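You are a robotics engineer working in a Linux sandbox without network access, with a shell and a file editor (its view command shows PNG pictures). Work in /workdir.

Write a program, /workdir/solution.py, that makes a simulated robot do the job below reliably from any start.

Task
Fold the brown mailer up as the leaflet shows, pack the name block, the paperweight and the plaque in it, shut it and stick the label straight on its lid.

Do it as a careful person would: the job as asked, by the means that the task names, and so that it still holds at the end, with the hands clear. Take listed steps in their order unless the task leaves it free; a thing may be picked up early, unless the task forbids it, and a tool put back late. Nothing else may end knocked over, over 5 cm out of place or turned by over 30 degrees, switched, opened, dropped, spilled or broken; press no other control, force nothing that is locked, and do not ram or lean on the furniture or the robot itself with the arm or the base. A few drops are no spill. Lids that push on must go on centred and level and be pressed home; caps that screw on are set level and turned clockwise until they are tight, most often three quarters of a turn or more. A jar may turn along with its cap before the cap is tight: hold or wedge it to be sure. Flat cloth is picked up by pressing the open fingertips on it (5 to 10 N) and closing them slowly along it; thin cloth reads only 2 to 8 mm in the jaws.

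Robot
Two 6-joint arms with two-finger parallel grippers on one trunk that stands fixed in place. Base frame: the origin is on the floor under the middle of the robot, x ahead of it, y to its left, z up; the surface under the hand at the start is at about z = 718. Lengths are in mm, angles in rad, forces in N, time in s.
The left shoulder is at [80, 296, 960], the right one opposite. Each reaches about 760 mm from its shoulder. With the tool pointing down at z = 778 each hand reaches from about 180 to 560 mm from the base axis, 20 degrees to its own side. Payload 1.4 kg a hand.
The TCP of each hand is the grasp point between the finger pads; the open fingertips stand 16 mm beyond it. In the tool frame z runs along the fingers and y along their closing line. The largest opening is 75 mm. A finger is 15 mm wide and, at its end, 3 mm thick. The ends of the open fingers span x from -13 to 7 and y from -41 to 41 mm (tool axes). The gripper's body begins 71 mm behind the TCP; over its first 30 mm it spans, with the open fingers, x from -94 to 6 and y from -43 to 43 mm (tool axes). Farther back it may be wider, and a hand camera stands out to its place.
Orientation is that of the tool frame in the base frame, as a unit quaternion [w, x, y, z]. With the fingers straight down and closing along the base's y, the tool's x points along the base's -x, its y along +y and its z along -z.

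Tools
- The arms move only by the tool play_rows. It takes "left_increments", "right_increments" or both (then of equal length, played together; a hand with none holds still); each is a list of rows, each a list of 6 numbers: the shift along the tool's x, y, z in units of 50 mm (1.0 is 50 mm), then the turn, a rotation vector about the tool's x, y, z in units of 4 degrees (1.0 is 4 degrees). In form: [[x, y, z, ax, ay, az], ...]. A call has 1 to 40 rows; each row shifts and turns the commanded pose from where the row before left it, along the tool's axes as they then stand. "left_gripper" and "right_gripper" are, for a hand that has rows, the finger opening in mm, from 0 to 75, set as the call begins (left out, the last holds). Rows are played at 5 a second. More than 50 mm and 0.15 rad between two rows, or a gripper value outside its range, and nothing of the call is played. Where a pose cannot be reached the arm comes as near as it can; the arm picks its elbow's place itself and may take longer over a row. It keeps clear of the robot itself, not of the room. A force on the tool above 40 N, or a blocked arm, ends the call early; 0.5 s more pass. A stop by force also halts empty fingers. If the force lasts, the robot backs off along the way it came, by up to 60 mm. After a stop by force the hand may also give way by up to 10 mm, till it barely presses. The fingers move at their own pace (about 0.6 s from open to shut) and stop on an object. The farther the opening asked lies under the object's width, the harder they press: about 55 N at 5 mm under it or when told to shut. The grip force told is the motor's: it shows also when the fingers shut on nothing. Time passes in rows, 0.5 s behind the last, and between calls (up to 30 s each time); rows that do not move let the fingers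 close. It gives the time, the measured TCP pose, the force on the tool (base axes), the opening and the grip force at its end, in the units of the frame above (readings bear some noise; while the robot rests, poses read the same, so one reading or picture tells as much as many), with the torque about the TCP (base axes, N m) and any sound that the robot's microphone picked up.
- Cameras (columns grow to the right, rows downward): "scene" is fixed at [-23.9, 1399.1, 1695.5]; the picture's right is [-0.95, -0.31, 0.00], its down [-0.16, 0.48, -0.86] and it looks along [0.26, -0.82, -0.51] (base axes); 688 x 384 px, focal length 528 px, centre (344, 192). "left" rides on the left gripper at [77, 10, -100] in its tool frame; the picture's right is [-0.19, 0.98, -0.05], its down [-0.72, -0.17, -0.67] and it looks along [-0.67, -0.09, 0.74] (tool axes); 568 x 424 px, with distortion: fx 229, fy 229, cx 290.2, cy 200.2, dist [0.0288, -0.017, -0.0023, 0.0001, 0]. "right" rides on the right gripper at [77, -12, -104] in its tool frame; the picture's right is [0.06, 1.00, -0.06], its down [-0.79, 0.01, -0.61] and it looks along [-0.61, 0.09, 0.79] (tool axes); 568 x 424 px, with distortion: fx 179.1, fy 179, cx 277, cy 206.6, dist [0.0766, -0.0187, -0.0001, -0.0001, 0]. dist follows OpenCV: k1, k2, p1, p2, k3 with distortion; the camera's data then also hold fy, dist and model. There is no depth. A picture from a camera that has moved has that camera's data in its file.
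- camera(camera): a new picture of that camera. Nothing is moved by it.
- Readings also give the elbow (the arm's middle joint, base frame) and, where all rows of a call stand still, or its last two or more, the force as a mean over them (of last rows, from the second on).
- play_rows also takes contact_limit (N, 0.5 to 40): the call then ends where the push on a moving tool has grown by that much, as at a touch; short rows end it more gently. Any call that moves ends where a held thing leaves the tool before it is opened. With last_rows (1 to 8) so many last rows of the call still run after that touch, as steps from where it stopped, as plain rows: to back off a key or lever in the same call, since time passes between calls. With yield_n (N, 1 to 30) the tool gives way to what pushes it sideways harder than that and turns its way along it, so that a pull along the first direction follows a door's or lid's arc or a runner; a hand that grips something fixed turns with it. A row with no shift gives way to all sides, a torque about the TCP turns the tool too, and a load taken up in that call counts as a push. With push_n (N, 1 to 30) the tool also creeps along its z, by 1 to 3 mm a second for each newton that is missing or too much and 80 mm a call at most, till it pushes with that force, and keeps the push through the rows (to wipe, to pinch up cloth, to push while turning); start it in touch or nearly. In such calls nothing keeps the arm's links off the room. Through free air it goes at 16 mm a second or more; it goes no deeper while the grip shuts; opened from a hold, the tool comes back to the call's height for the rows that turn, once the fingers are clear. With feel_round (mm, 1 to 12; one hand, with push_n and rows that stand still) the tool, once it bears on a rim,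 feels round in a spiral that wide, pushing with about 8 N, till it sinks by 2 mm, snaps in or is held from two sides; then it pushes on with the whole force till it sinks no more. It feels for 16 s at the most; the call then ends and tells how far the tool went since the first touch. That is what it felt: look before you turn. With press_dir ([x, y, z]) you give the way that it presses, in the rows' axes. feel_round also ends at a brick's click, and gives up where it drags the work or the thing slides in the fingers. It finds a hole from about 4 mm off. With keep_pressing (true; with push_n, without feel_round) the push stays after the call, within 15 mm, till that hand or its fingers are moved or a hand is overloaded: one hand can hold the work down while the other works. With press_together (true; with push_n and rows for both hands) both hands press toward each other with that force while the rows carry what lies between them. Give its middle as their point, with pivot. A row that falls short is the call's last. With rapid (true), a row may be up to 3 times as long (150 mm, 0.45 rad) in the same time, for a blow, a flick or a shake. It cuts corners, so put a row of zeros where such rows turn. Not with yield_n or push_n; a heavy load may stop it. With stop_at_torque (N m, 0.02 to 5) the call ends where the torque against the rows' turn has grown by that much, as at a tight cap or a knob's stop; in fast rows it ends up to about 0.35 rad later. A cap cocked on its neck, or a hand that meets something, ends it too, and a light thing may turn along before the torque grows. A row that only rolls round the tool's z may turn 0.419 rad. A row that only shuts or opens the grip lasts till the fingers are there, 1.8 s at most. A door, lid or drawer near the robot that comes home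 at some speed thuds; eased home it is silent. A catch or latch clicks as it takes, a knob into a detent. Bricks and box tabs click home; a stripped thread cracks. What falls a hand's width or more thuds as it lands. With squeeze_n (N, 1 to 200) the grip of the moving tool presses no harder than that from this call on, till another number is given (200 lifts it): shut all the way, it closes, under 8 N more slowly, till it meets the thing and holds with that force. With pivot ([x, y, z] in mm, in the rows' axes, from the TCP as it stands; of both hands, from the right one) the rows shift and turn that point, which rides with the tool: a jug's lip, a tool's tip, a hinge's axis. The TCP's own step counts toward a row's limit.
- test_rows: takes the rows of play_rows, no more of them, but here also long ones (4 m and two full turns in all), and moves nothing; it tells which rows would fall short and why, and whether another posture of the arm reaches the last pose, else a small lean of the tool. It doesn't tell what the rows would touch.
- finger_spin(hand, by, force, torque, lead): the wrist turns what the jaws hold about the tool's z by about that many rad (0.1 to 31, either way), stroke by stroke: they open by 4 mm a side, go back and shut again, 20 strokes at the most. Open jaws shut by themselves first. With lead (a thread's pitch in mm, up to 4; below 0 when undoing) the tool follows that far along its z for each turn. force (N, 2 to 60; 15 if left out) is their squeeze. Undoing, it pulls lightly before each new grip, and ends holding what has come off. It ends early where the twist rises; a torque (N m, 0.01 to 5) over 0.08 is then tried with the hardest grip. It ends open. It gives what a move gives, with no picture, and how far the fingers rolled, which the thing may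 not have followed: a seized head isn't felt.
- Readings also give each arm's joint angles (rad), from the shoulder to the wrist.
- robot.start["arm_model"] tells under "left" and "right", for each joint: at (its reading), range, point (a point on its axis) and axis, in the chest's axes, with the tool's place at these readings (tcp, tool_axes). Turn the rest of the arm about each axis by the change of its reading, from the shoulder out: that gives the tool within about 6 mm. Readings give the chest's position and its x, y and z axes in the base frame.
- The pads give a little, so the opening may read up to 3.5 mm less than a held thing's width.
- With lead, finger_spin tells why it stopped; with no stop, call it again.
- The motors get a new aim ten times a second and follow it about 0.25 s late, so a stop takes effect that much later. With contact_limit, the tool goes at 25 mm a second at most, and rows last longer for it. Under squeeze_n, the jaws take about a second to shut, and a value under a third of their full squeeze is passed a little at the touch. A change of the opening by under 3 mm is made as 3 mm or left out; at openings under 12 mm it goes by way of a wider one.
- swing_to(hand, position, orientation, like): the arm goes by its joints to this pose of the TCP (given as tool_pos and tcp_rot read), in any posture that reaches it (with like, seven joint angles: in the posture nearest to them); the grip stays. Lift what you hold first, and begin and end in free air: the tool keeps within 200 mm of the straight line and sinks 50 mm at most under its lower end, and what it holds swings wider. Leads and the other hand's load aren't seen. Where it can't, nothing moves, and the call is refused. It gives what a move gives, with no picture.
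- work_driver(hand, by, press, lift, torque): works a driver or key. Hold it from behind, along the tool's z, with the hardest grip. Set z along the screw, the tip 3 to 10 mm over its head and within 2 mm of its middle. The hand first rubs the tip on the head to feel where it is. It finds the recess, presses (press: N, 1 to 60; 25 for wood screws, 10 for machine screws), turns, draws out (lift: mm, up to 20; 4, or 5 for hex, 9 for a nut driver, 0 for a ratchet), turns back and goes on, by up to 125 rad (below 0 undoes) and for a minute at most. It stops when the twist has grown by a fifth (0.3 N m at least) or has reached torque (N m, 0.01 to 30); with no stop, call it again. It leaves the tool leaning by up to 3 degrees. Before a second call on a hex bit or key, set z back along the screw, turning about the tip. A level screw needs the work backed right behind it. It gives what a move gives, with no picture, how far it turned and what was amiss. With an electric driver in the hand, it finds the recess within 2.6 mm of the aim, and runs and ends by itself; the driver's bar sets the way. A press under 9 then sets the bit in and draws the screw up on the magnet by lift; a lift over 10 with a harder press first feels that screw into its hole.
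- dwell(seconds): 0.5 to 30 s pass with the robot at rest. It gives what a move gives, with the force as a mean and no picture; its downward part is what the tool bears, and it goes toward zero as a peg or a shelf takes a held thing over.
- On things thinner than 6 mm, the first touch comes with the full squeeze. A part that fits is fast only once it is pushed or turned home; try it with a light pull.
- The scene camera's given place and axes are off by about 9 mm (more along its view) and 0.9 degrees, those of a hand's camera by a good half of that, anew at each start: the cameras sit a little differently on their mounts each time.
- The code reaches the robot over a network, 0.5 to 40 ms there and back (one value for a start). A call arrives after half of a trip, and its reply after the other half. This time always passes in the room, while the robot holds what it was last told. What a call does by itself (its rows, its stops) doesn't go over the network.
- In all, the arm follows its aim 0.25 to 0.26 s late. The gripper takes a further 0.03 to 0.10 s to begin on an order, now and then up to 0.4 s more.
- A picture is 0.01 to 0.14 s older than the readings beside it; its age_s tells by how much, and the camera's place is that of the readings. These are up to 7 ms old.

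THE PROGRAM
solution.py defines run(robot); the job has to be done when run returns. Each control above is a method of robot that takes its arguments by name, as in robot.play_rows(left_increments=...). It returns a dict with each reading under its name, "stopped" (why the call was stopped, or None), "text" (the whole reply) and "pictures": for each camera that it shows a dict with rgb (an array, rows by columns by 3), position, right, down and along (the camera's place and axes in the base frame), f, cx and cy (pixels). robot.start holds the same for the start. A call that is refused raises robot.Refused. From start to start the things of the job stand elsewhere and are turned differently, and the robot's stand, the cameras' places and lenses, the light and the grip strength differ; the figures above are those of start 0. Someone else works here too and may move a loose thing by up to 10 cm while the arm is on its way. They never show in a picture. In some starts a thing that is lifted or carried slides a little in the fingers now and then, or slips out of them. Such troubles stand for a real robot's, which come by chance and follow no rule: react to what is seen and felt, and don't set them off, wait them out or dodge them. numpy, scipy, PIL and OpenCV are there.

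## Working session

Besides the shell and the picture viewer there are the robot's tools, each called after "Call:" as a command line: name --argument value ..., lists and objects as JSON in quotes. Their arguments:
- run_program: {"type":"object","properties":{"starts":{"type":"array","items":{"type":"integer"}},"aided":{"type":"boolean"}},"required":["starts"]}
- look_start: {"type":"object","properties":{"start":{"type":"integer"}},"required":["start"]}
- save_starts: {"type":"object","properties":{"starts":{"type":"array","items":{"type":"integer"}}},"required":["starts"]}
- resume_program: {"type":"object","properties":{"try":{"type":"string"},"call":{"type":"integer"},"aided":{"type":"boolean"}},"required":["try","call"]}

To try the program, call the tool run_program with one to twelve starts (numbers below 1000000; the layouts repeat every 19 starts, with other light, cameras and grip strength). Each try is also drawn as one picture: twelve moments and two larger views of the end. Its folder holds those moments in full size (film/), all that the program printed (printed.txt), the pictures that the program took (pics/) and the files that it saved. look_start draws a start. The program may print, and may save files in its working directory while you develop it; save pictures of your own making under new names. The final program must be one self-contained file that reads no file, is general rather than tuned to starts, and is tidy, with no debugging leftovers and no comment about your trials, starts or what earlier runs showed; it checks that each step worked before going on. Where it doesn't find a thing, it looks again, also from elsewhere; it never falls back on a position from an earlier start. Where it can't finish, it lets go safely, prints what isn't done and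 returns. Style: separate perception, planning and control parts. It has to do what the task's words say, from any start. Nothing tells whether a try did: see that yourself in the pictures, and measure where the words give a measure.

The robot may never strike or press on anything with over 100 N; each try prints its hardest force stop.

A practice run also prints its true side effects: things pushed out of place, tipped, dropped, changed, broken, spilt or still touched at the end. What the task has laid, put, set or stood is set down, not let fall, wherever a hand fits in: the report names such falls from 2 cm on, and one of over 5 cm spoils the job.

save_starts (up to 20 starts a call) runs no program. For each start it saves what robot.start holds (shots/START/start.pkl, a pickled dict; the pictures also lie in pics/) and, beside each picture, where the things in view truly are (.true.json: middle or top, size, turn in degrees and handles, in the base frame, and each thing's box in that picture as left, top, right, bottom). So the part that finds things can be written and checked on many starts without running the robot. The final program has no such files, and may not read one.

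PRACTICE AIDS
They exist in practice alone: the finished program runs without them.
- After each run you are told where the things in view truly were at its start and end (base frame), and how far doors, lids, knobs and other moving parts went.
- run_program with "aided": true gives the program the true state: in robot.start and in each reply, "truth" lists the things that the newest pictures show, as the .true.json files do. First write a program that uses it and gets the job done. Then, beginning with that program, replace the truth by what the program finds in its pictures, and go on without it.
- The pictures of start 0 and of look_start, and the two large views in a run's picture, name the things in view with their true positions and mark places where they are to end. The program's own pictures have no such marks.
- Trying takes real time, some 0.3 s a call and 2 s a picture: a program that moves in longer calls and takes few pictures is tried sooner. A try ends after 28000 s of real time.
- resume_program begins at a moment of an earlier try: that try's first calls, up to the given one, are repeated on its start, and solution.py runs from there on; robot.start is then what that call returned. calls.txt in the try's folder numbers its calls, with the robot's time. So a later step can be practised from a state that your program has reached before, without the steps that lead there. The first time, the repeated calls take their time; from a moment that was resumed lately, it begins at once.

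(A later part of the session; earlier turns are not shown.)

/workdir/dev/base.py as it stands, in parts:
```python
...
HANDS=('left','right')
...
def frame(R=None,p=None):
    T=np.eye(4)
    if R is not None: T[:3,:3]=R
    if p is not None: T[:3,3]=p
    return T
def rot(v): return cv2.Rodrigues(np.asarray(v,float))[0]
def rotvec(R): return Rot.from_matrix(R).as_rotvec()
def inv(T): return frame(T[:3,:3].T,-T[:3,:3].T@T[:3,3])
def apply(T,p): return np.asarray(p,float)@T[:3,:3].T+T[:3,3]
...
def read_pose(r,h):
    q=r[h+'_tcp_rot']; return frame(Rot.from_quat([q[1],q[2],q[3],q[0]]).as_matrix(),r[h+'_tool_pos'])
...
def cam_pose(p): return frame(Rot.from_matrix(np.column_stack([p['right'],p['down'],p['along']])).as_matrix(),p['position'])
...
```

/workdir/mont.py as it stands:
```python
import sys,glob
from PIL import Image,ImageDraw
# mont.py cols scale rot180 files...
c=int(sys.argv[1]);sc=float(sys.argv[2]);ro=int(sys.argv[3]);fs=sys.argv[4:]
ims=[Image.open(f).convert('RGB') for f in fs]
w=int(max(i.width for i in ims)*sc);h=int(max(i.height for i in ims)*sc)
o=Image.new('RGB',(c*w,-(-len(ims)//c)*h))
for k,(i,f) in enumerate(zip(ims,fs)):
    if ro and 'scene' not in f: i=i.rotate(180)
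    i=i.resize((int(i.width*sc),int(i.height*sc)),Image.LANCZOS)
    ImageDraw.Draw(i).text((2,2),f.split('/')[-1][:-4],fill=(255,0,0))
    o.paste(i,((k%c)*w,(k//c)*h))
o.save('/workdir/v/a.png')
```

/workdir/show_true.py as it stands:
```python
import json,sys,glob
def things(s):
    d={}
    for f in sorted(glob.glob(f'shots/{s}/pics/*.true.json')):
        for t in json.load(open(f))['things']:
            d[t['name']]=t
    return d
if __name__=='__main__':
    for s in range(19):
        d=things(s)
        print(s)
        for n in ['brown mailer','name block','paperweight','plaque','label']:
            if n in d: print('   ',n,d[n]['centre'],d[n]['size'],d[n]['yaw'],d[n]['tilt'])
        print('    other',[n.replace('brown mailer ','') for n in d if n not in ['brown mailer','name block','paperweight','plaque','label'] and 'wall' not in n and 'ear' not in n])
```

View /workdir/v/a.png

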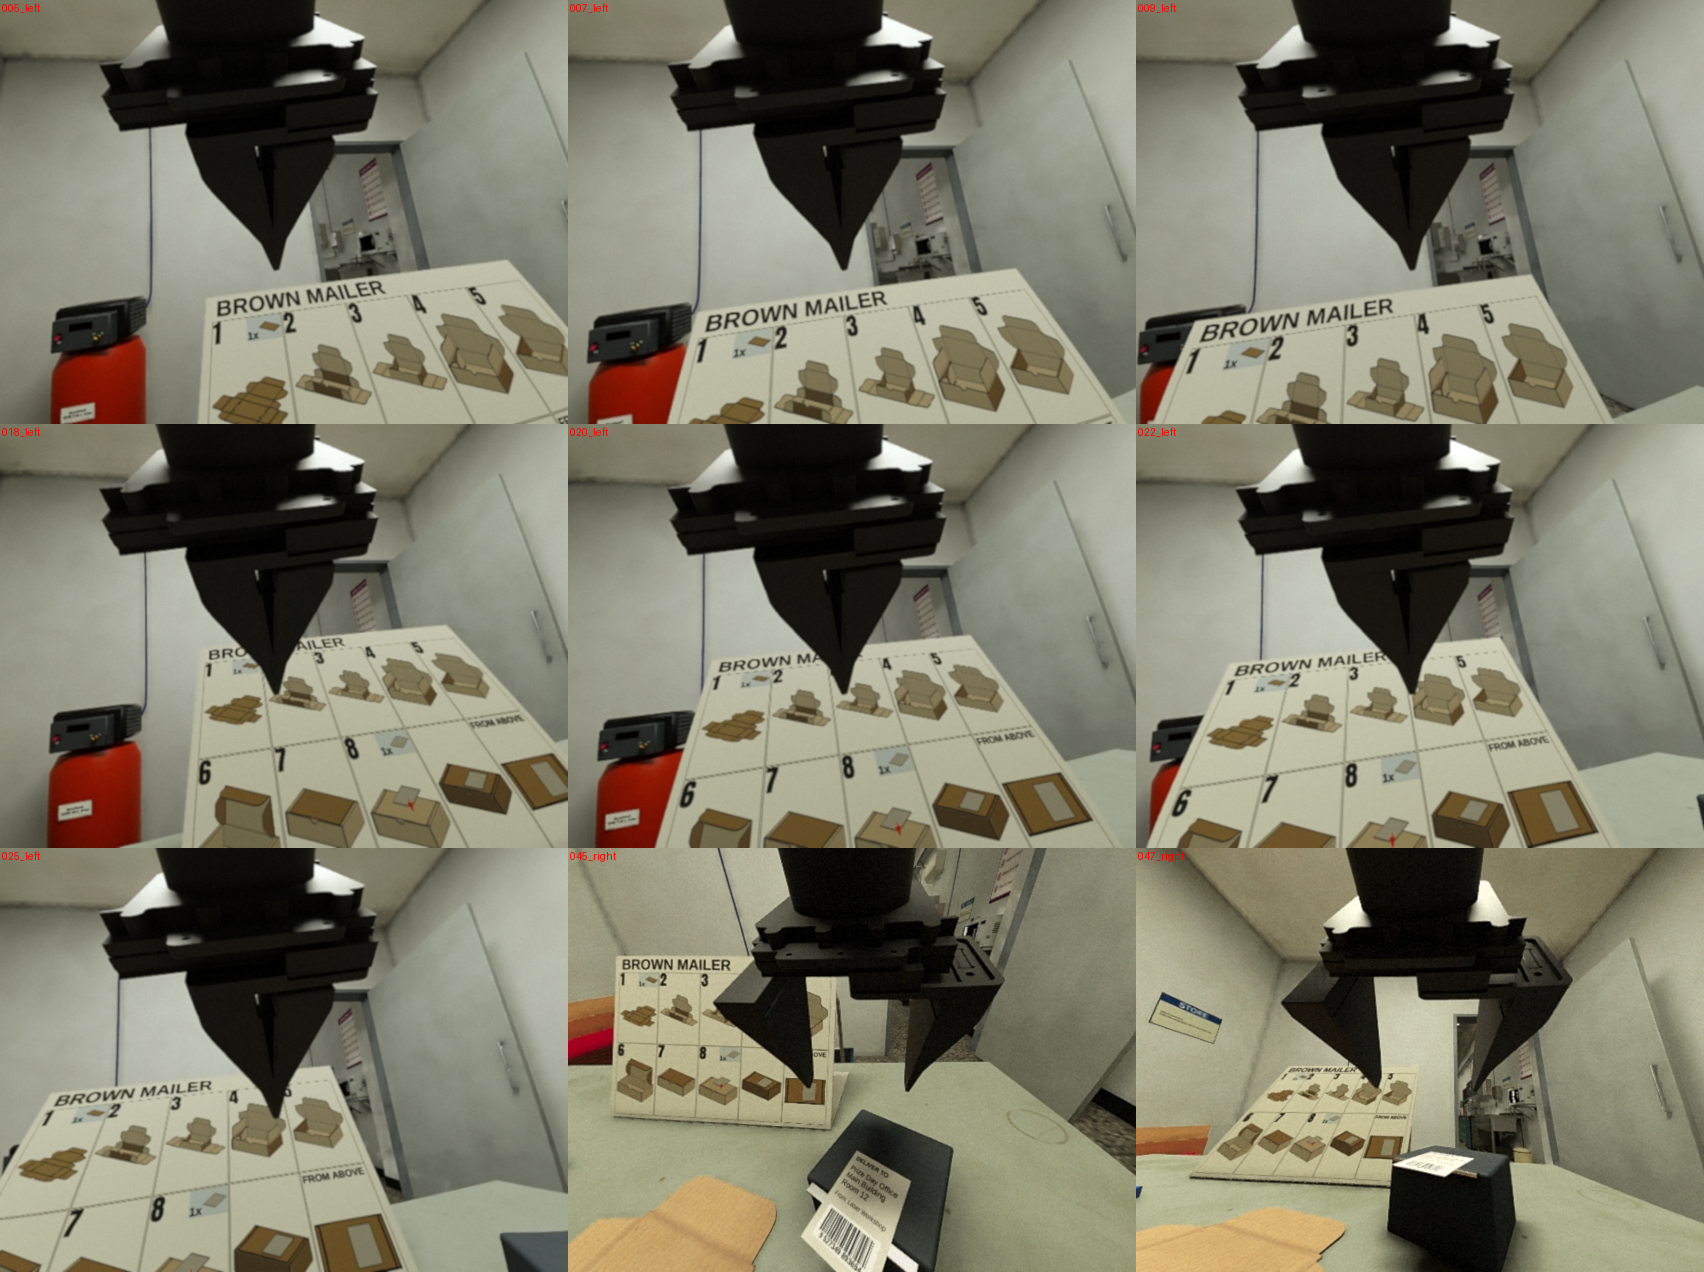

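```bash
cd /workdir; python3 -c "
from PIL import Image
P='runs/003_start0/pics/'
o=Image.new('RGB',(1600,1500))
o.paste(Image.open(P+'007_left.png').rotate(180).crop((130,290,550,424)).resize((1600,510),Image.BICUBIC),(0,0))
o.paste(Image.open(P+'018_left.png').rotate(180).crop((180,290,568,424)).resize((1450,500),Image.BICUBIC),(0,510))
o.paste(Image.open(P+'020_left.png').rotate(180).crop((350,330,540,424)).resize((950,470),Image.BICUBIC),(0,1020))
o.paste(Image.open(P+'045_right.png').rotate(180).crop((210,260,400,424)).resize((570,492),Image.BICUBIC),(960,1010))
o.save('v/a.png')"
```

```text
(no output)
```

View /workdir/v/a.png

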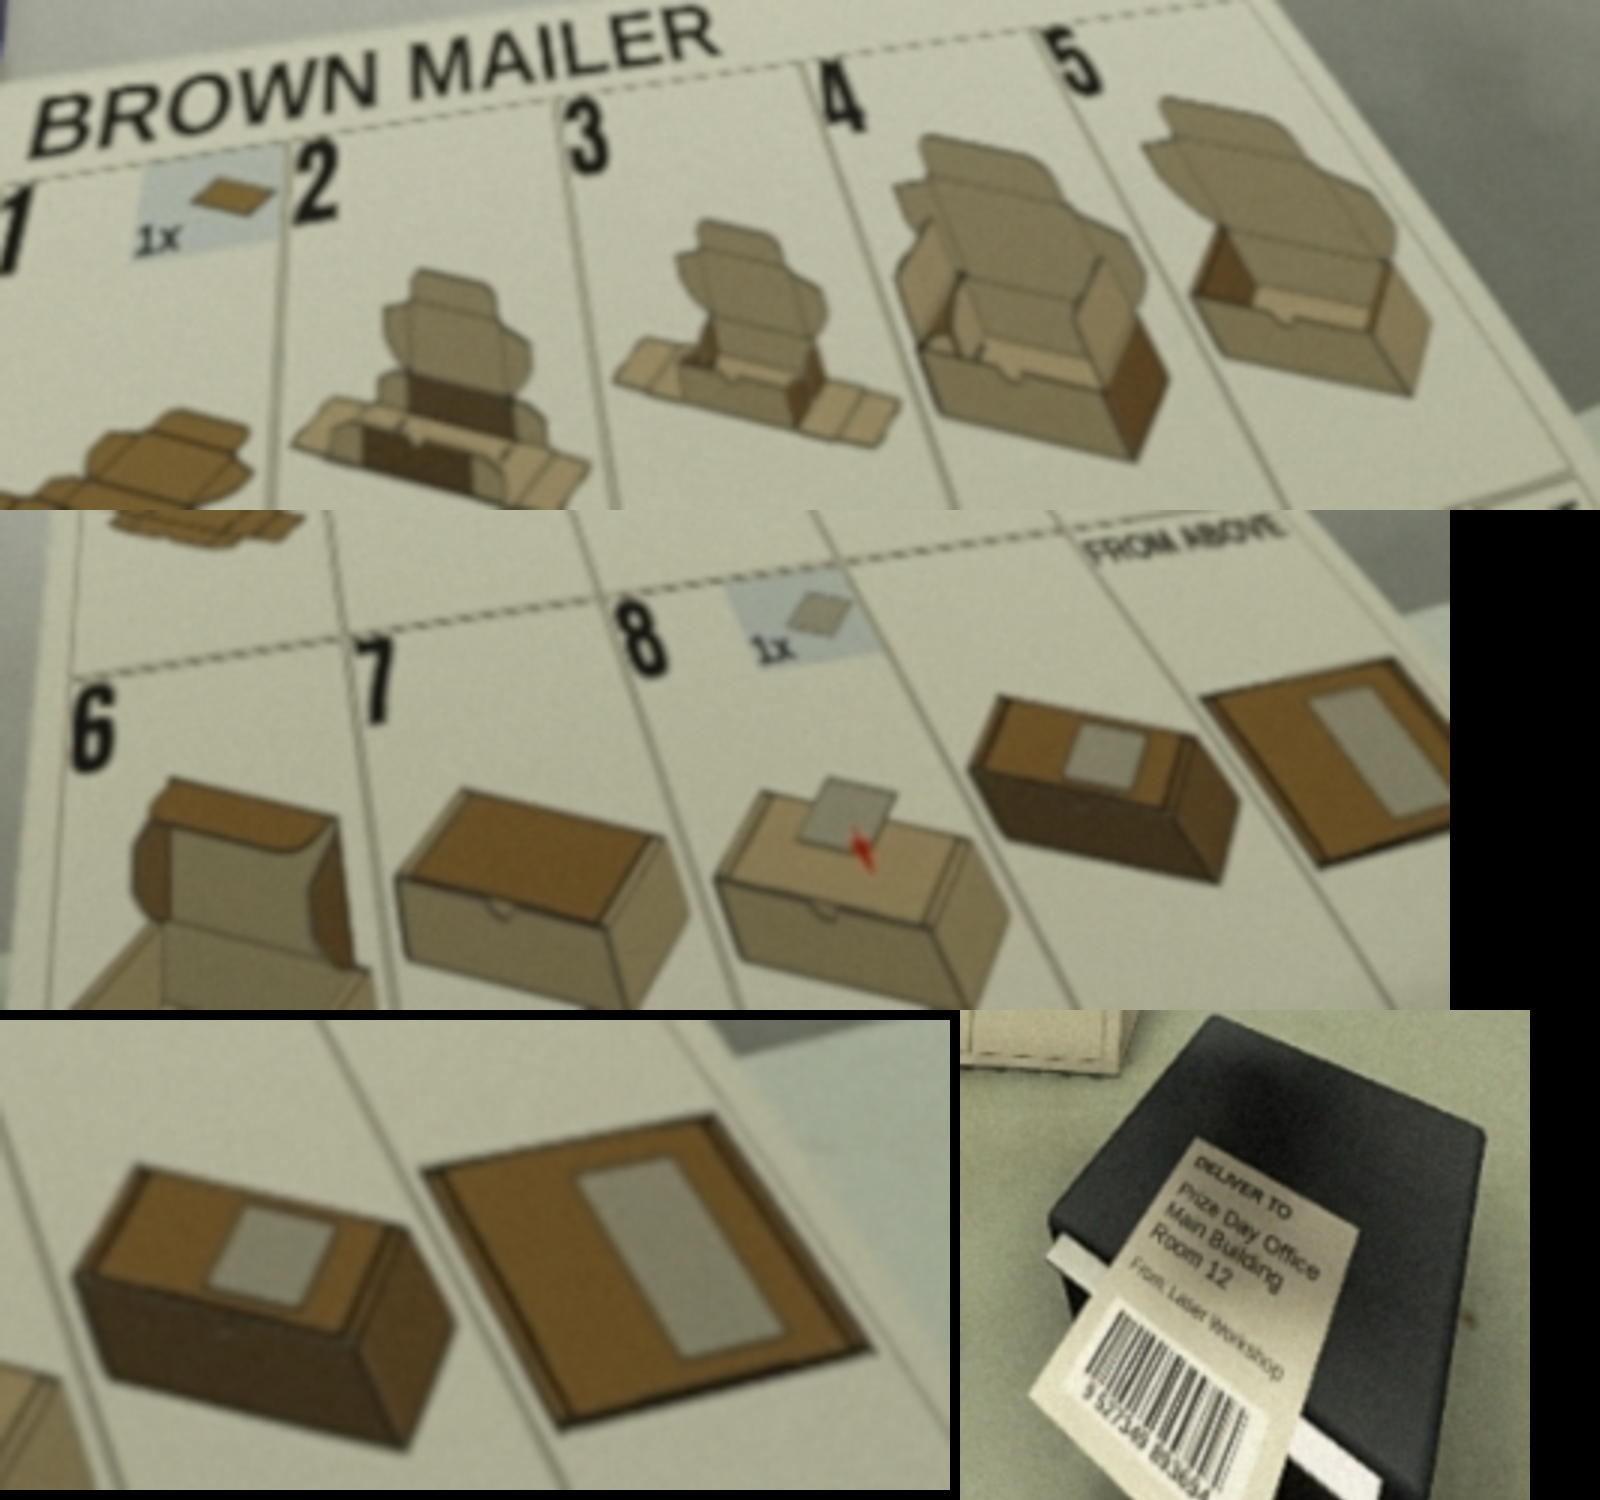

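```bash
cd /workdir; cat > /tmp/a.py <<'E'
import sys; sys.path.insert(0,'/workdir')
from show_true import *
import numpy as np
from collections import defaultdict
np.set_printoptions(precision=1,suppress=True)
A=defaultdict(list)
for s in range(19):
    d=things(s); m=d['brown mailer']
    # refine yaw from the symmetric parts
    v=0
    for n,t in d.items():
        if 'left' in n and n.replace('left','right') in d:
            for k in ('centre','pivot'):
                w=np.subtract(d[n.replace('left','right')][k],t[k]); v=v+w*np.linalg.norm(w)
    a=np.arctan2(v[1],v[0])
    R=np.array([[np.cos(a),-np.sin(a),0],[np.sin(a),np.cos(a),0],[0,0,1]])
    for n,t in d.items():
        if n.startswith('brown mailer '):
            for k in ('centre','pivot','top','handles'):
                if k in t:
                    p=R.T@(np.ravel(t[k])-m['centre'])
                    if 'left' in n: p[0]*=-1
                    A[n[13:].replace('left','right'),k].append(p)
    A['z','z'].append(np.array(m['foot_top_z'])-m['centre'][2])
    A['z','table'].append(np.array(d['plaque']['foot_top_z'])-m['centre'][2])
    A['z','label'].append(np.array(d['label']['foot_top_z'])-m['centre'][2])
for k in sorted(A): print(k,np.mean(A[k],0),len(A[k]))
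E
python3 /tmp/a.py;  python3 mont.py 3 1 1 $(ls runs/003_start0/pics/*.png | sed -n '15,20p')
```

```text
Traceback (most recent call last):
  File "/tmp/a.py", line 15, in <module>
    a=np.arctan2(v[1],v[0])
                 ~^^^
TypeError: 'int' object is not subscriptable
```

View /workdir/v/a.png

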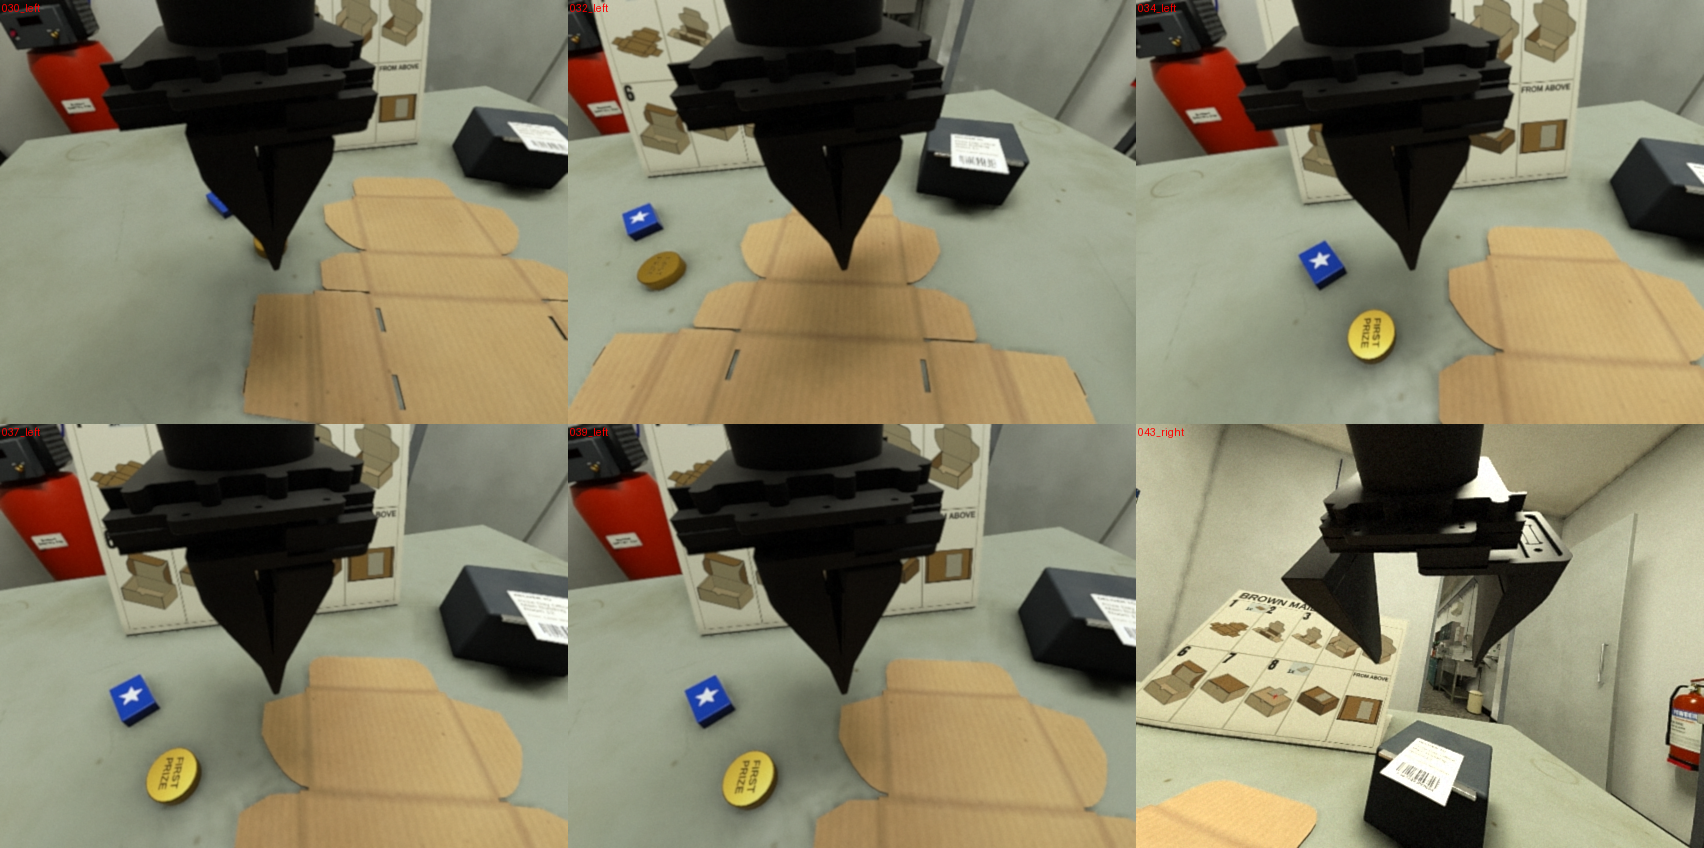

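Call:
save_starts --starts '[19,20,21,22,23,24,25,26,27,28,29,30,31,32,33,34,35,36,37]'

```text
shots/19: start.pkl, pics/000_scene.true.json, pics/000_right.true.json, pics/000_left.true.json
shots/20: start.pkl, pics/000_scene.true.json, pics/000_right.true.json, pics/000_left.true.json
shots/21: start.pkl, pics/000_scene.true.json, pics/000_right.true.json, pics/000_left.true.json
shots/22: start.pkl, pics/000_scene.true.json, pics/000_right.true.json, pics/000_left.true.json
shots/23: start.pkl, pics/000_scene.true.json, pics/000_right.true.json, pics/000_left.true.json
shots/24: start.pkl, pics/000_scene.true.json, pics/000_right.true.json, pics/000_left.true.json
shots/25: start.pkl, pics/000_scene.true.json, pics/000_right.true.json, pics/000_left.true.json
shots/26: start.pkl, pics/000_scene.true.json, pics/000_right.true.json, pics/000_left.true.json
shots/27: start.pkl, pics/000_scene.true.json, pics/000_right.true.json, pics/000_left.true.json
shots/28: start.pkl, pics/000_scene.true.json, pics/000_right.true.json, pics/000_left.true.json
shots/29: start.pkl, pics/000_scene.true.json, pics/000_right.true.json, pics/000_left.true.json
shots/30: start.pkl, pics/000_scene.true.json, pics/000_right.true.json, pics/000_left.true.json
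shots/31: start.pkl, pics/000_scene.true.json, pics/000_right.true.json, pics/000_left.true.json
shots/32: start.pkl, pics/000_scene.true.json, pics/000_right.true.json, pics/000_left.true.json
shots/33: start.pkl, pics/000_scene.true.json, pics/000_right.true.json, pics/000_left.true.json
shots/34: start.pkl, pics/000_scene.true.json, pics/000_right.true.json, pics/000_left.true.json
shots/35: start.pkl, pics/000_scene.true.json, pics/000_right.true.json, pics/000_left.true.json
shots/36: start.pkl, pics/000_scene.true.json, pics/000_right.true.json, pics/000_left.true.json
shots/37: start.pkl, pics/000_scene.true.json, pics/000_right.true.json, pics/000_left.true.json
```

```bash
cd /workdir; sed -i 's/    a=np.arctan2(v\[1\],v\[0\])/    if np.isscalar(v): continue\n    a=np.arctan2(v[1],v[0])/; s/range(19)/range(38)/' /tmp/a.py; python3 /tmp/a.py; python3 -c "
from show_true import *
for s in [0,19,1,20,9,28,12,31]:
    d=things(s); print(s,[(d[n]['centre'],d[n]['size'],d[n]['yaw']) for n in ['brown mailer','name block','label']])
"
```

```text
0 [([348.0, 55.0, 719.0], [176.0, 107.0, 3.0], -104.0), ([280.0, 279.0, 727.0], [86.0, 34.0, 18.0], -32.0), ([557.0, -175.0, 793.0], [60.0, 80.0, 0.0], -118.0)]
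19 [([348.0, 55.0, 719.0], [176.0, 107.0, 3.0], -104.0), ([280.0, 279.0, 727.0], [86.0, 34.0, 18.0], -32.0), ([557.0, -175.0, 793.0], [60.0, 80.0, 0.0], -118.0)]
1 [([268.0, 51.0, 714.0], [176.0, 107.0, 3.0], -99.0), ([263.0, 327.0, 722.0], [86.0, 34.0, 18.0], -121.0), ([353.0, -410.0, 788.0], [60.0, 80.0, 0.0], -89.0)]
20 [([268.0, 51.0, 714.0], [176.0, 107.0, 3.0], -99.0), ([263.0, 327.0, 722.0], [86.0, 34.0, 18.0], -121.0), ([353.0, -410.0, 788.0], [60.0, 80.0, 0.0], -89.0)]
9 [([341.0, -165.0, 715.0], [176.0, 107.0, 3.0], 79.0), ([319.0, 81.0, 723.0], [86.0, 34.0, 18.0], -119.0), ([108.0, -501.0, 789.0], [60.0, 80.0, 0.0], -112.0)]Traceback (most recent call last):
  File "/tmp/a.py", line 27, in <module>
    A['z','label'].append(np.array(d['label']['foot_top_z'])-m['centre'][2])
                                   ~^^^^^^^^^
KeyError: 'label'
Traceback (most recent call last):
  File "<string>", line 4, in <module>
    d=things(s); print(s,[(d[n]['centre'],d[n]['size'],d[n]['yaw']) for n in ['brown mailer','name block','label']])
                           ~^^^
KeyError: 'label'
```

```bash
cd /workdir; sed -i "/'z','label'/d; /'z','table'/d" /tmp/a.py; python3 /tmp/a.py; cat >> dev/base.py <<'E'
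class View:
    def __init__(s,p,T=None):
        s.rgb=np.asarray(p['rgb']); s.T=cam_pose(p) if T is None else T
        s.K=np.array([[p['f'],0,p['cx']],[0,p.get('fy',p['f']),p['cy']],[0,0,1.]]); s.dist=np.array(p.get('dist',[0]*5),float)
    def project(s,P,T=None):
        c=apply(inv(s.T if T is None else T),P); z=np.maximum(c[...,2],1e-3); x=c[...,0]/z; y=c[...,1]/z
        r2=x*x+y*y; k1,k2,p1,p2,k3=s.dist; ok=(r2<4)
        r2=np.minimum(r2,4); g=1+r2*(k1+r2*(k2+r2*k3))
        u=s.K[0,0]*(x*g+2*p1*x*y+p2*(r2+2*x*x))+s.K[0,2]; v=s.K[1,1]*(y*g+p1*(r2+2*y*y)+2*p2*x*y)+s.K[1,2]
        return np.where(ok[...,None],np.stack([u,v],-1),-1e3)
    def sample(s,P,img=None):
        uv=s.project(P).astype(np.float32)
        return cv2.remap(s.rgb if img is None else img,uv[...,0],uv[...,1],cv2.INTER_CUBIC)
E
cat > /tmp/b.py <<'E'
import sys,pickle; sys.path[:0]=['/workdir','/workdir/dev']
from base import *; from show_true import *
out=[]
for s,c in [(4,'scene'),(11,'scene'),(6,'right'),(1,'right')]:
    d=pickle.load(open(f'shots/{s}/start.pkl','rb')); m=things(s)['brown mailer']
    M=frame(rot([0,0,np.radians(m['yaw'])]),m['centre'])
    X,Y=np.meshgrid(np.arange(-240,240,.5),np.arange(290,-140,-.5))
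    out.append(View(d['pictures'][c]).sample(apply(M,np.dstack([X,Y,0*X+1.5]))))
cv2.imwrite('v/a.png',np.vstack([np.hstack(out[:2]),np.hstack(out[2:])])[...,::-1])
E
python3 /tmp/b.py
```

```text
('back wall', 'centre') [-0.1 81.2  0. ] 23
('back wall', 'pivot') [-0.1 53.6  0. ] 23
('front wall', 'centre') [  0.1 -80.5   0. ] 23
('front wall', 'pivot') [  0.  -53.4   0. ] 23
('inside', 'top') [0.  4.1 1.6] 33
('lid', 'centre') [  0.1 160.5   0. ] 15
('lid', 'pivot') [ -0.1 108.6   0. ] 15
('right back ear', 'centre') [108.4  79.8   0. ] 39
('right back ear', 'handles') [126.5  75.8   0. ] 39
('right back ear', 'pivot') [85.  81.9  0. ] 39
('right front ear', 'centre') [108.2 -79.6   0. ] 48
('right front ear', 'handles') [126.5 -75.5   0. ] 48
('right front ear', 'pivot') [ 85.  -81.6   0. ] 48
('right inner wall', 'centre') [177.3   0.1   0. ] 44
('right inner wall', 'handles') [196.5   0.1   0. ] 44
('right inner wall', 'pivot') [150.1   0.1   0. ] 44
('right lid wing', 'centre') [ 97.  161.2   0. ] 31
('right lid wing', 'handles') [115.  172.5   0. ] 31
('right lid wing', 'pivot') [ 77.  158.9   0. ] 31
('right outer wall', 'centre') [116.    0.1   0. ] 52
('right outer wall', 'pivot') [88.3  0.2  0. ] 52
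('right wall top', 'centre') [146.9   0.2   0. ] 46
('right wall top', 'pivot') [143.3   0.1   0. ] 46
('tuck flap', 'centre') [  0.1 236.3   0. ] 6
('tuck flap', 'handles') [  0.3 252.3   0. ] 6
('tuck flap', 'pivot') [  0.2 212.    0. ] 6
('z', 'z') [-1.4  1.6] 33
```

View /workdir/v/a.png

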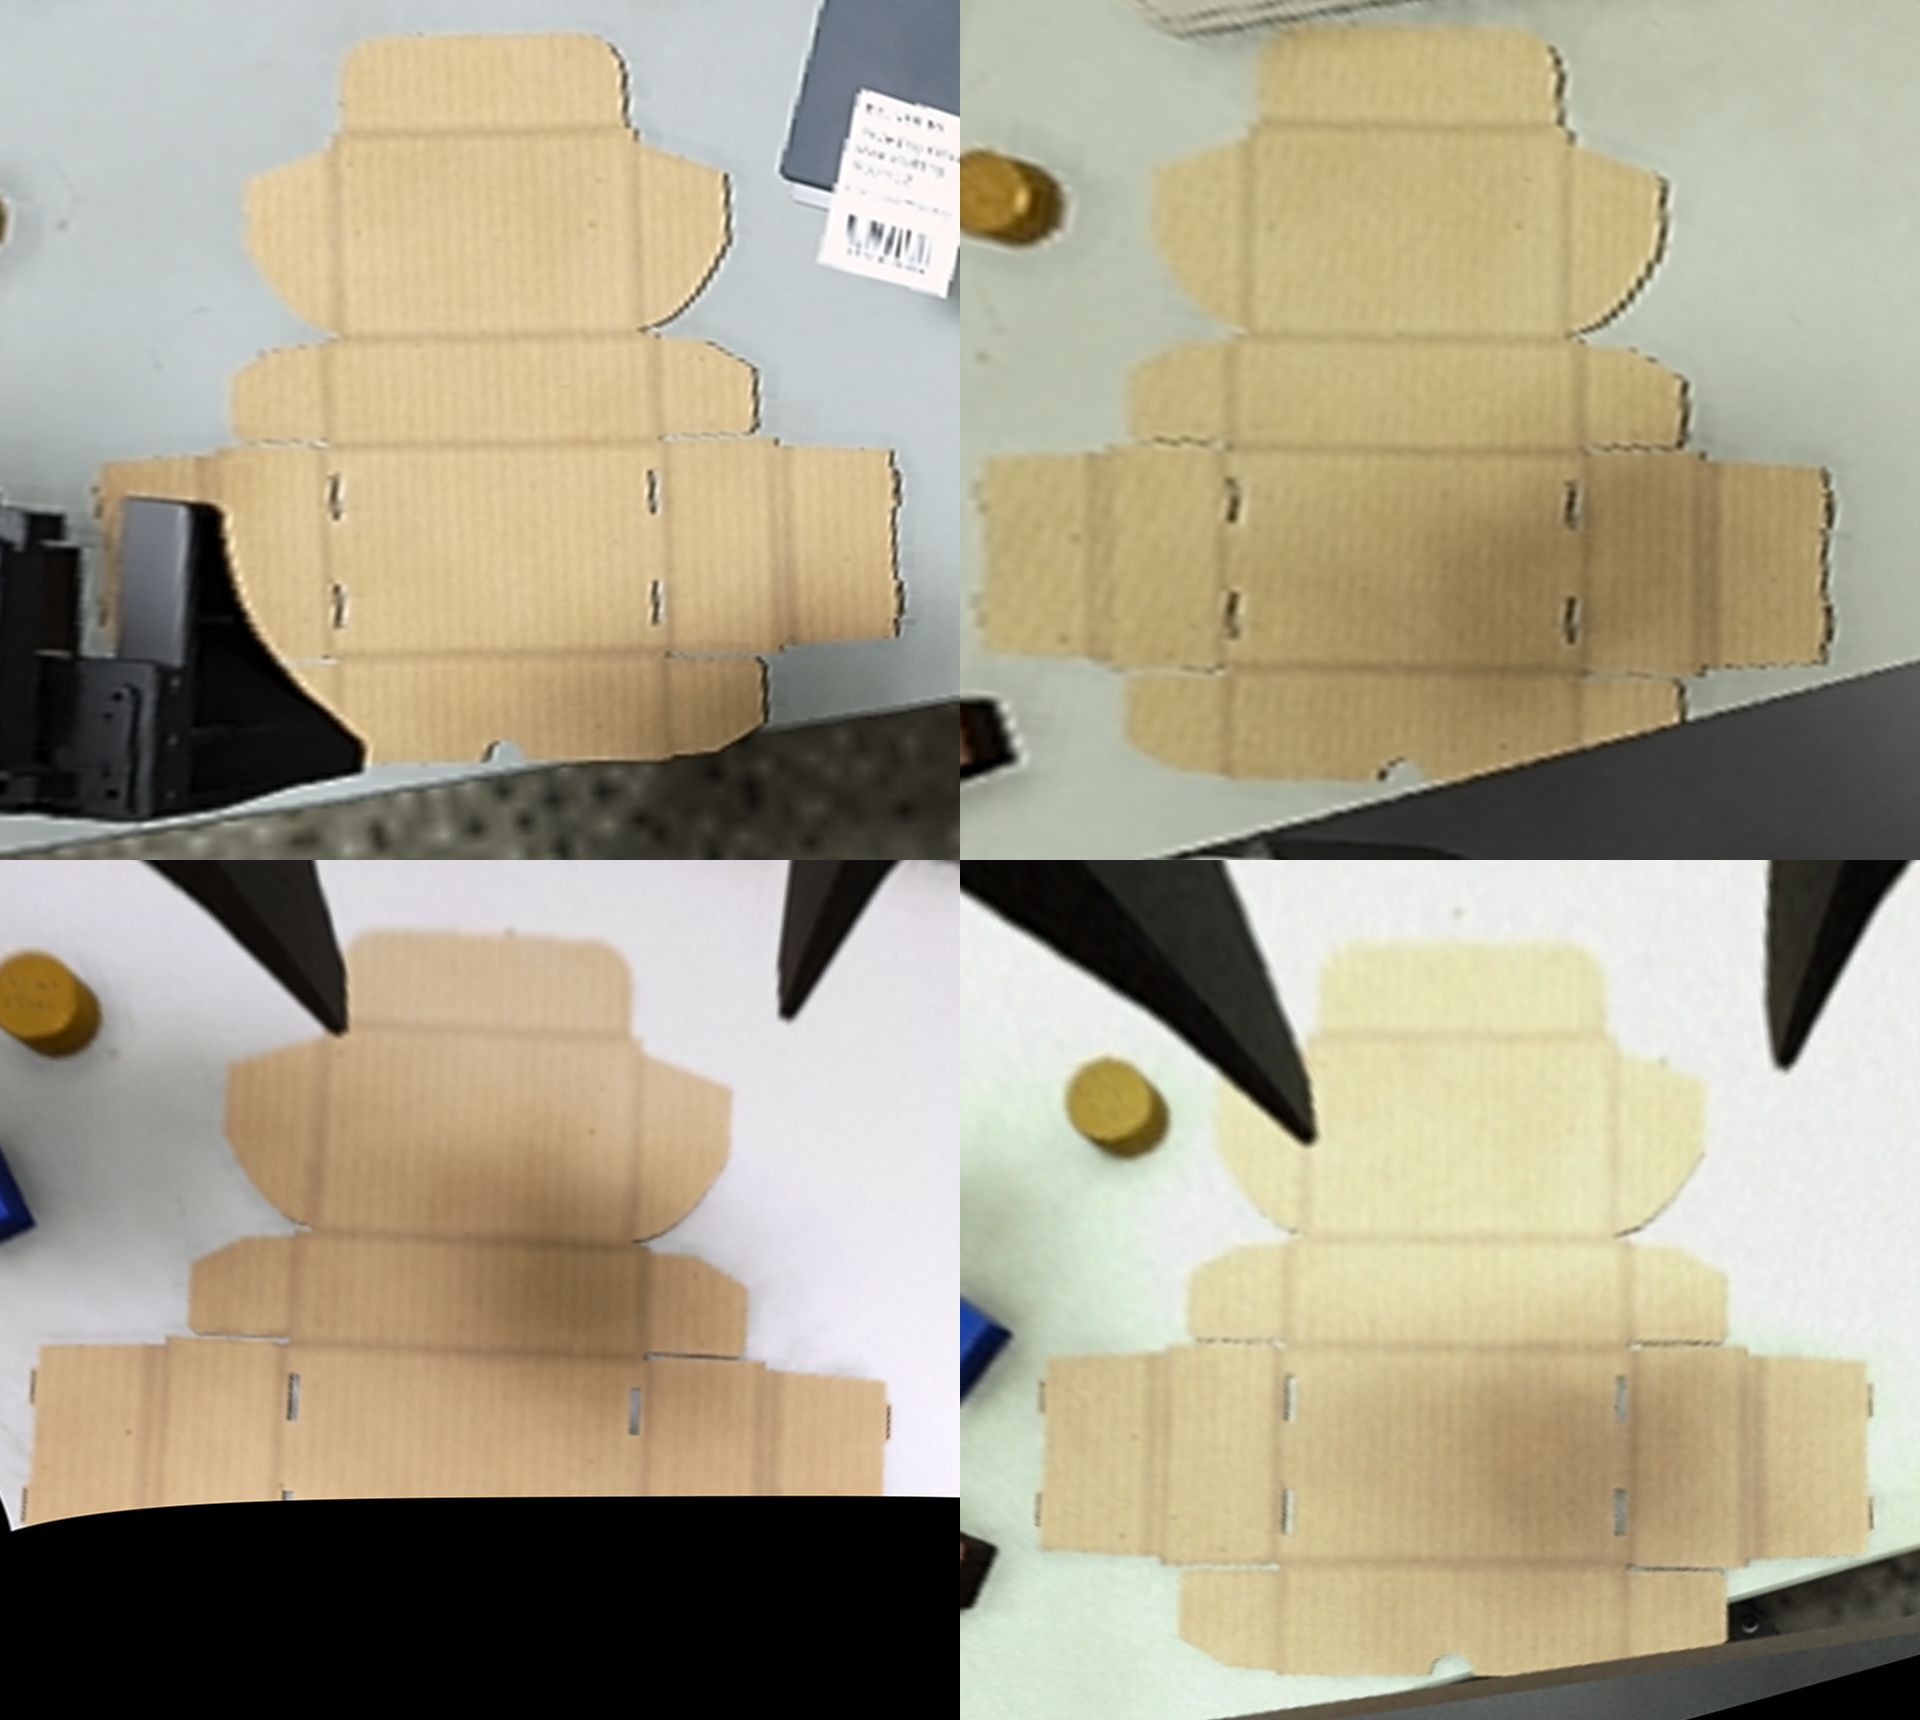

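```bash
cd /workdir; cat > dev/model.py <<'E'
from base import *
from scipy.special import ndtr
HALF=1.5
def mirror(P): return [(-x,y) for x,y in P[::-1]]
def both(P): return list(P)+mirror(P)
def make_panels():
    # name: (parent, point on crease, outward direction, outline counter-clockwise)
    P={'floor':(None,None,None,both([(88,-53.5),(88,53.5)])),
       'front':('floor',(0,-53.5),(0,-1),both([(4,-97),(8,-99.5),(10.5,-103.5),(11,-107.5),(85,-107.5),(85,-53.5)])),
       'back':('floor',(0,53.5),(0,1),both([(85,53.5),(85,108.5),(77,108.5)])),
       'lid':('back',(0,108.5),(0,1),both([(77,108.5),(77,204),(77,212),(73,212)])),
       'tuck':('lid',(0,212),(0,1),both([(73,212),(72,243),(70,251),(64.5,257.5),(55,260.5)]))}
    ear=[(85,56),(131.5,56),(131.5,91),(109,104),(85,105.5)]
    side={'fear':('front',(85,-80),[(x,-y) for x,y in ear[::-1]]),
          'bear':('back',(85,80),ear),
          'wing':('lid',(77,160),[(77,110),(87,114),(97,122),(106,134),(113,149),(117,166),(117,187),(77,204)]),
          'outer':('floor',(88,0),[(88,-53.5),(143,-53.5),(143,-50.5),(143,50.5),(143,53.5),(88,53.5)]),
          'top':('outer',(143,0),[(143,-50.5),(150,-50.5),(150,50.5),(143,50.5)]),
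          'inner':('top',(150,0),[(150,-50.5),(202,-48),(202,-36),(204.5,-34),(204.5,-20),(202,-18),(202,18),(204.5,20),(204.5,34),(202,36),(202,48),(150,50.5)])}
    for n,(par,c,o) in side.items():
        for s,k in (('R',1),('L',-1)):
            P[n+s]=(par+s if par in side else par,(k*c[0],c[1]),(k,0),o if k>0 else mirror(o))
    return P
PAN=make_panels(); NAMES=list(PAN)
SLOTS=[[(k*x,m*y) for x,y in [(78.5,16),(78.5,38),(83.5,38),(83.5,16)]][::k*m] for k in (1,-1) for m in (1,-1)]
def panel_frames(M,ang):
    F={}
    for n,(par,c,d,o) in PAN.items():
        if par is None: F[n]=M; continue
        a=ang.get(n,0)
        if a==0: F[n]=F[par]; continue
        R=rot(np.array([d[1],-d[0],0])*np.radians(a)); c=np.r_[c,0]
        F[n]=F[par]@frame(R,c-R@c)
    return F
def masks():
    out={}
    for n,v in PAN.items():
        m=np.zeros((800,880),np.uint8); cv2.fillPoly(m,[np.round((np.array(v[3])+[220,120])*2).astype(np.int32)],1); out[n]=m>0
    return out
MASK=masks()
def inside(n,p):
    i=np.clip(np.round((p[...,:2]+[220,120])*2),0,[879,799]).astype(int); return MASK[n][i[...,1],i[...,0]]
def edge_samples(step=5):
    E=[]
    for k,n in enumerate(NAMES):
        for o in [PAN[n][3]]+(SLOTS if n=='floor' else []):
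            o=np.array(o,float)
            for a,b in zip(o,np.roll(o,-1,0)):
                L=np.linalg.norm(b-a)
                if L<7: continue
                t=(b-a)/L; nrm=np.array([t[1],-t[0]]); m=max(1,int((L-5)/step))
                for s in (np.arange(m)-(m-1)/2)*step+L/2:
                    p=a+t*s
                    crease=any(inside(q,p+nrm*1.0) for q in NAMES if q!=n)
                    near=any(inside(q,p+nrm*d) for q in NAMES for d in (4,7))
                    E.append([k,p[0],p[1],nrm[0],nrm[1],crease,near])
    return np.array(E)
EDGES=edge_samples()
def measure(view,uv,nr,w,reach,sigma=1.0,half=4):
    """offset (px along nr) of the best edge, and its strength"""
    s=np.arange(-reach-half,reach+half+0.01,0.5); H=4*half+1
    g=(uv[:,None]+nr[:,None]*(s[None,:,None]+w[:,None,None]/2)).astype(np.float32)
    prof=cv2.remap(view.rgb,g[...,0],g[...,1],cv2.INTER_LINEAR).astype(np.float32)
    t=np.stack([-nr[:,1],nr[:,0]],-1)[:,None].astype(np.float32)
    for d in (-1,1): prof+=cv2.remap(view.rgb,(g+d*t)[...,0],(g+d*t)[...,1],cv2.INTER_LINEAR)
    prof/=3
    x=np.linspace(-half,half,H)[None]+w[:,None]/2
    face=ndtr(-x/sigma); out=ndtr((x-w[:,None])/sigma)
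    B=np.stack([face+0.4*(1-face-out),out],-1)
    W=np.lib.stride_tricks.sliding_window_view(prof,H,1) # N,O,3,H
    coef=np.einsum('nkh,noch->nock',np.linalg.pinv(B),W)
    res=((W-np.einsum('nhk,nock->noch',B,coef))**2).mean((2,3))
    var=W.var(3).mean(2)
    a=np.maximum(coef[...,0],0)+8; b=np.maximum(coef[...,1],0)+8
    ca=np.log(a[...,0]/a[...,2]); cb=np.log(b[...,0]/b[...,2])
    ok=(ca-cb>0.12)&(a[...,0]>60)&(b.mean(-1)>0.5*a.mean(-1))&(cb<0.4)&(cb>-0.4)
    sc=np.where(ok,(var+2)/(res+2+0.02*var),0)
    i=sc.argmax(1); N=np.arange(len(i)); j=np.clip(i,1,sc.shape[1]-2)
    q=(res+2)/(var+2); l,c,r=q[N,j-1],q[N,j],q[N,j+1]
    off=-reach+0.5*(j+np.clip(0.5*(l-r)/np.maximum(l-2*c+r,1e-9),-1,1))
    return off,np.where(i==j,sc[N,i],0)
def fit_flat(view,M,reaches=(20,12,6,3,3)):
    E=EDGES[(EDGES[:,5]==0)&(EDGES[:,6]==0)]
    P=apply(M,np.c_[E[:,1:3],np.full(len(E),HALF)]); Nn=np.c_[E[:,3:5],np.zeros(len(E))]@M[:3,:3].T; Z=M[:3,2]
    h,wd=view.rgb.shape[:2]
    for reach in reaches:
        uv=view.project(P); vis=(uv[:,0]>6)&(uv[:,0]<wd-7)&(uv[:,1]>6)&(uv[:,1]<h-7)
        if vis.sum()<30: return None
        p=P[vis];n=Nn[vis];uv=uv[vis]
        t=view.project(p+np.cross(Z,n))-uv; t/=np.linalg.norm(t,axis=1)[:,None]; nr=np.c_[t[:,1],-t[:,0]]
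        sc=((view.project(p+n)-uv)*nr).sum(1); nr*=np.sign(sc)[:,None]
        w=np.maximum(((view.project(p-2*HALF*Z)-uv)*nr).sum(1),0)
        off,q=measure(view,uv,nr,w,reach); g=q>3
        if g.sum()<25: return None
        tgt=uv+nr*off[:,None]
        for it in range(8):
            def f(x): return ((view.project(p[g],view.T@frame(rot(x[3:]/200),x[:3]))-tgt[g])*nr[g]).sum(1)
            r=f(np.zeros(6)); Jm=np.stack([(f(np.eye(6)[k]*.1)-r)/.1 for k in range(6)],1)
            c=max(0.5,reach*0.5*0.75**it); wt=1/(1+(r/c)**2)**2
            A=Jm.T@(wt[:,None]*Jm); x=-np.linalg.solve(A+0.01*np.eye(6),Jm.T@(wt*r))
            view.T=view.T@frame(rot(x[3:]/200),x[:3])
    return dict(n=int((abs(r)<1).sum()),vis=int(vis.sum()),rms=float(np.sqrt(np.mean(r[abs(r)<1]**2))),A=A,p=p[g],tgt=tgt[g],nr=nr[g],r=r,idx=np.where(vis)[0][g],mm=-r/abs(sc[g]),w=w[g])
E
cat > /tmp/b.py <<'E'
import sys,pickle,time; sys.path[:0]=['/workdir','/workdir/dev']
from model import *; from show_true import *
X,Y=np.meshgrid(np.arange(-220,220.1,.25),np.arange(270,-120,-.25))
acc=0;wsum=0; errs=[]
for s in range(38):
  for c in HANDS:
    d=pickle.load(open(f'shots/{s}/start.pkl','rb')); m=things(s)['brown mailer']
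    M=frame(rot([0,0,np.radians(m['yaw'])]),m['centre'])
    v=View(d['pictures'][c]); T0=v.T.copy(); t=time.time(); r=fit_flat(v,M)
    if r is None: continue
    tool=read_pose(d,c); D=v.T@inv(T0)
    if s<12 or s in(19,20): print(s,c,r['n'],r['vis'],round(r['rms'],2),np.degrees(rotvec(D[:3,:3])),apply(D,tool[:3,3])-tool[:3,3],round(time.time()-t,2))
    if r['n']>130:
        errs+=list(zip(r['idx'],r['mm'],r['w'],r['r']))
        Pw=apply(M,np.dstack([X,Y,0*X+1.5])); im=v.sample(Pw).astype(np.float32)
        dd=np.linalg.norm(Pw-v.T[:3,3],axis=-1)
        w=(cv2.erode((cv2.medianBlur(im.max(-1).astype(np.uint8),21)>70).astype(np.uint8),np.ones((41,41)))*(300/dd)**12)[...,None]
        acc=acc+im*w; wsum=wsum+w
acc=acc+acc[:,::-1]; wsum=wsum+wsum[:,::-1]
im=(acc/wsum); im=np.clip((im-im.mean())*1.8+140,0,255).astype(np.uint8)
for o in [v[3] for v in PAN.values()]+SLOTS:
    for x,y in o: cv2.circle(im,(int((x+220)*4),int((270-y)*4)),2,(255,0,0),-1)
for x in range(0,220,10):
    for y in range(-110,270,10): cv2.circle(im,((x+220)*4,(270-y)*4),1 if (x%50 or y%50) else 3,(0,0,255),-1)
cv2.imwrite('v/a.png',im[:,840:,::-1])
pickle.dump(errs,open('/tmp/errs.pkl','wb'))
E
python3 /tmp/b.py
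```

```text
0 left 128 215 0.37 [-0.9 -0.4  0.2] [ 1.1 -8.1  0.7] 0.15
0 right 163 220 0.4 [ 0.3 -2.9  0.1] [-1.8  4.3  0.7] 0.15
1 left 85 127 0.32 [1.  1.8 2.4] [ 0.1 -6.8 -0.8] 0.09
1 right 155 220 0.36 [ 0.3 -2.6  0.4] [-0.8  5.  -8.1] 0.15
2 left 186 220 0.37 [-0.2 -4.3  1.4] [-2.2  4.5  6.2] 0.14
2 right 163 220 0.34 [ 2.6  1.1 -1.2] [-7.5  0.  10. ] 0.14
3 left 187 220 0.38 [ 1.6 -1.7  2.3] [ 3.1 -0.3  4.5] 0.14
3 right 160 220 0.39 [ 1.5 -2.4 -2.5] [-0.5  5.6  0.3] 0.14
4 left 144 220 0.42 [-2.3 -0.5 -0.7] [ 2.1 -0.3 -0.3] 0.14
4 right 156 220 0.42 [ 2.2 -2.1 -2.5] [-9.1 19.6 -1.3] 0.14
5 left 162 220 0.36 [-1.1 -3.3 -1.1] [ 0.8  2.2 -4.8] 0.14
5 right 149 220 0.31 [ 0.1 -0.6  2. ] [ 5.1  1.1 -6.1] 0.14
6 left 71 112 0.39 [ 2.7 -0.1 -2.2] [ 3.5 -4.5 -8.9] 0.08
6 right 86 138 0.37 [-0.6 -2.3  2.4] [  5.6  -0.7 -11.4] 0.09
7 left 163 220 0.35 [-3.2 -0.9  1.7] [12.9 -2.1 -6.3] 0.14
7 right 140 186 0.41 [-0.4 -0.2  3.3] [ 4.6  3.  -2.6] 0.12
8 left 147 220 0.4 [ 1.6  3.3 -2.9] [10.1  6.5 -3.3] 0.15
8 right 144 220 0.31 [-0.3 -0.8 -0.7] [-3.   2.9  1.4] 0.13
9 right 133 176 0.35 [-1.7 -1.6  3.3] [-1.8 -3.  -2.7] 0.12
10 left 154 220 0.37 [-1.   0.4 -2.4] [ 7.5 -2.3 -3.9] 0.14
10 right 172 220 0.34 [-1.2 -0.4  3.1] [ 5.9 -0.4 -3.2] 0.14
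11 right 185 220 0.37 [ 0.7 -1.6  0.9] [-3.4  4.7  5.6] 0.14
19 left 141 220 0.38 [-0.7  0.3  0.4] [ 0.2 -3.2 -2.6] 0.15
19 right 159 220 0.39 [ 0.8 -2.6 -0.4] [-3.3 -1.9 -7.8] 0.15
20 left 135 209 0.36 [0.1 2.5 1.7] [ 5.5 -4.4 -2.8] 0.14
20 right 105 159 0.39 [ 0.4 -1.7 -0.2] [ -3.2  -2.2 -10.4] 0.11
```

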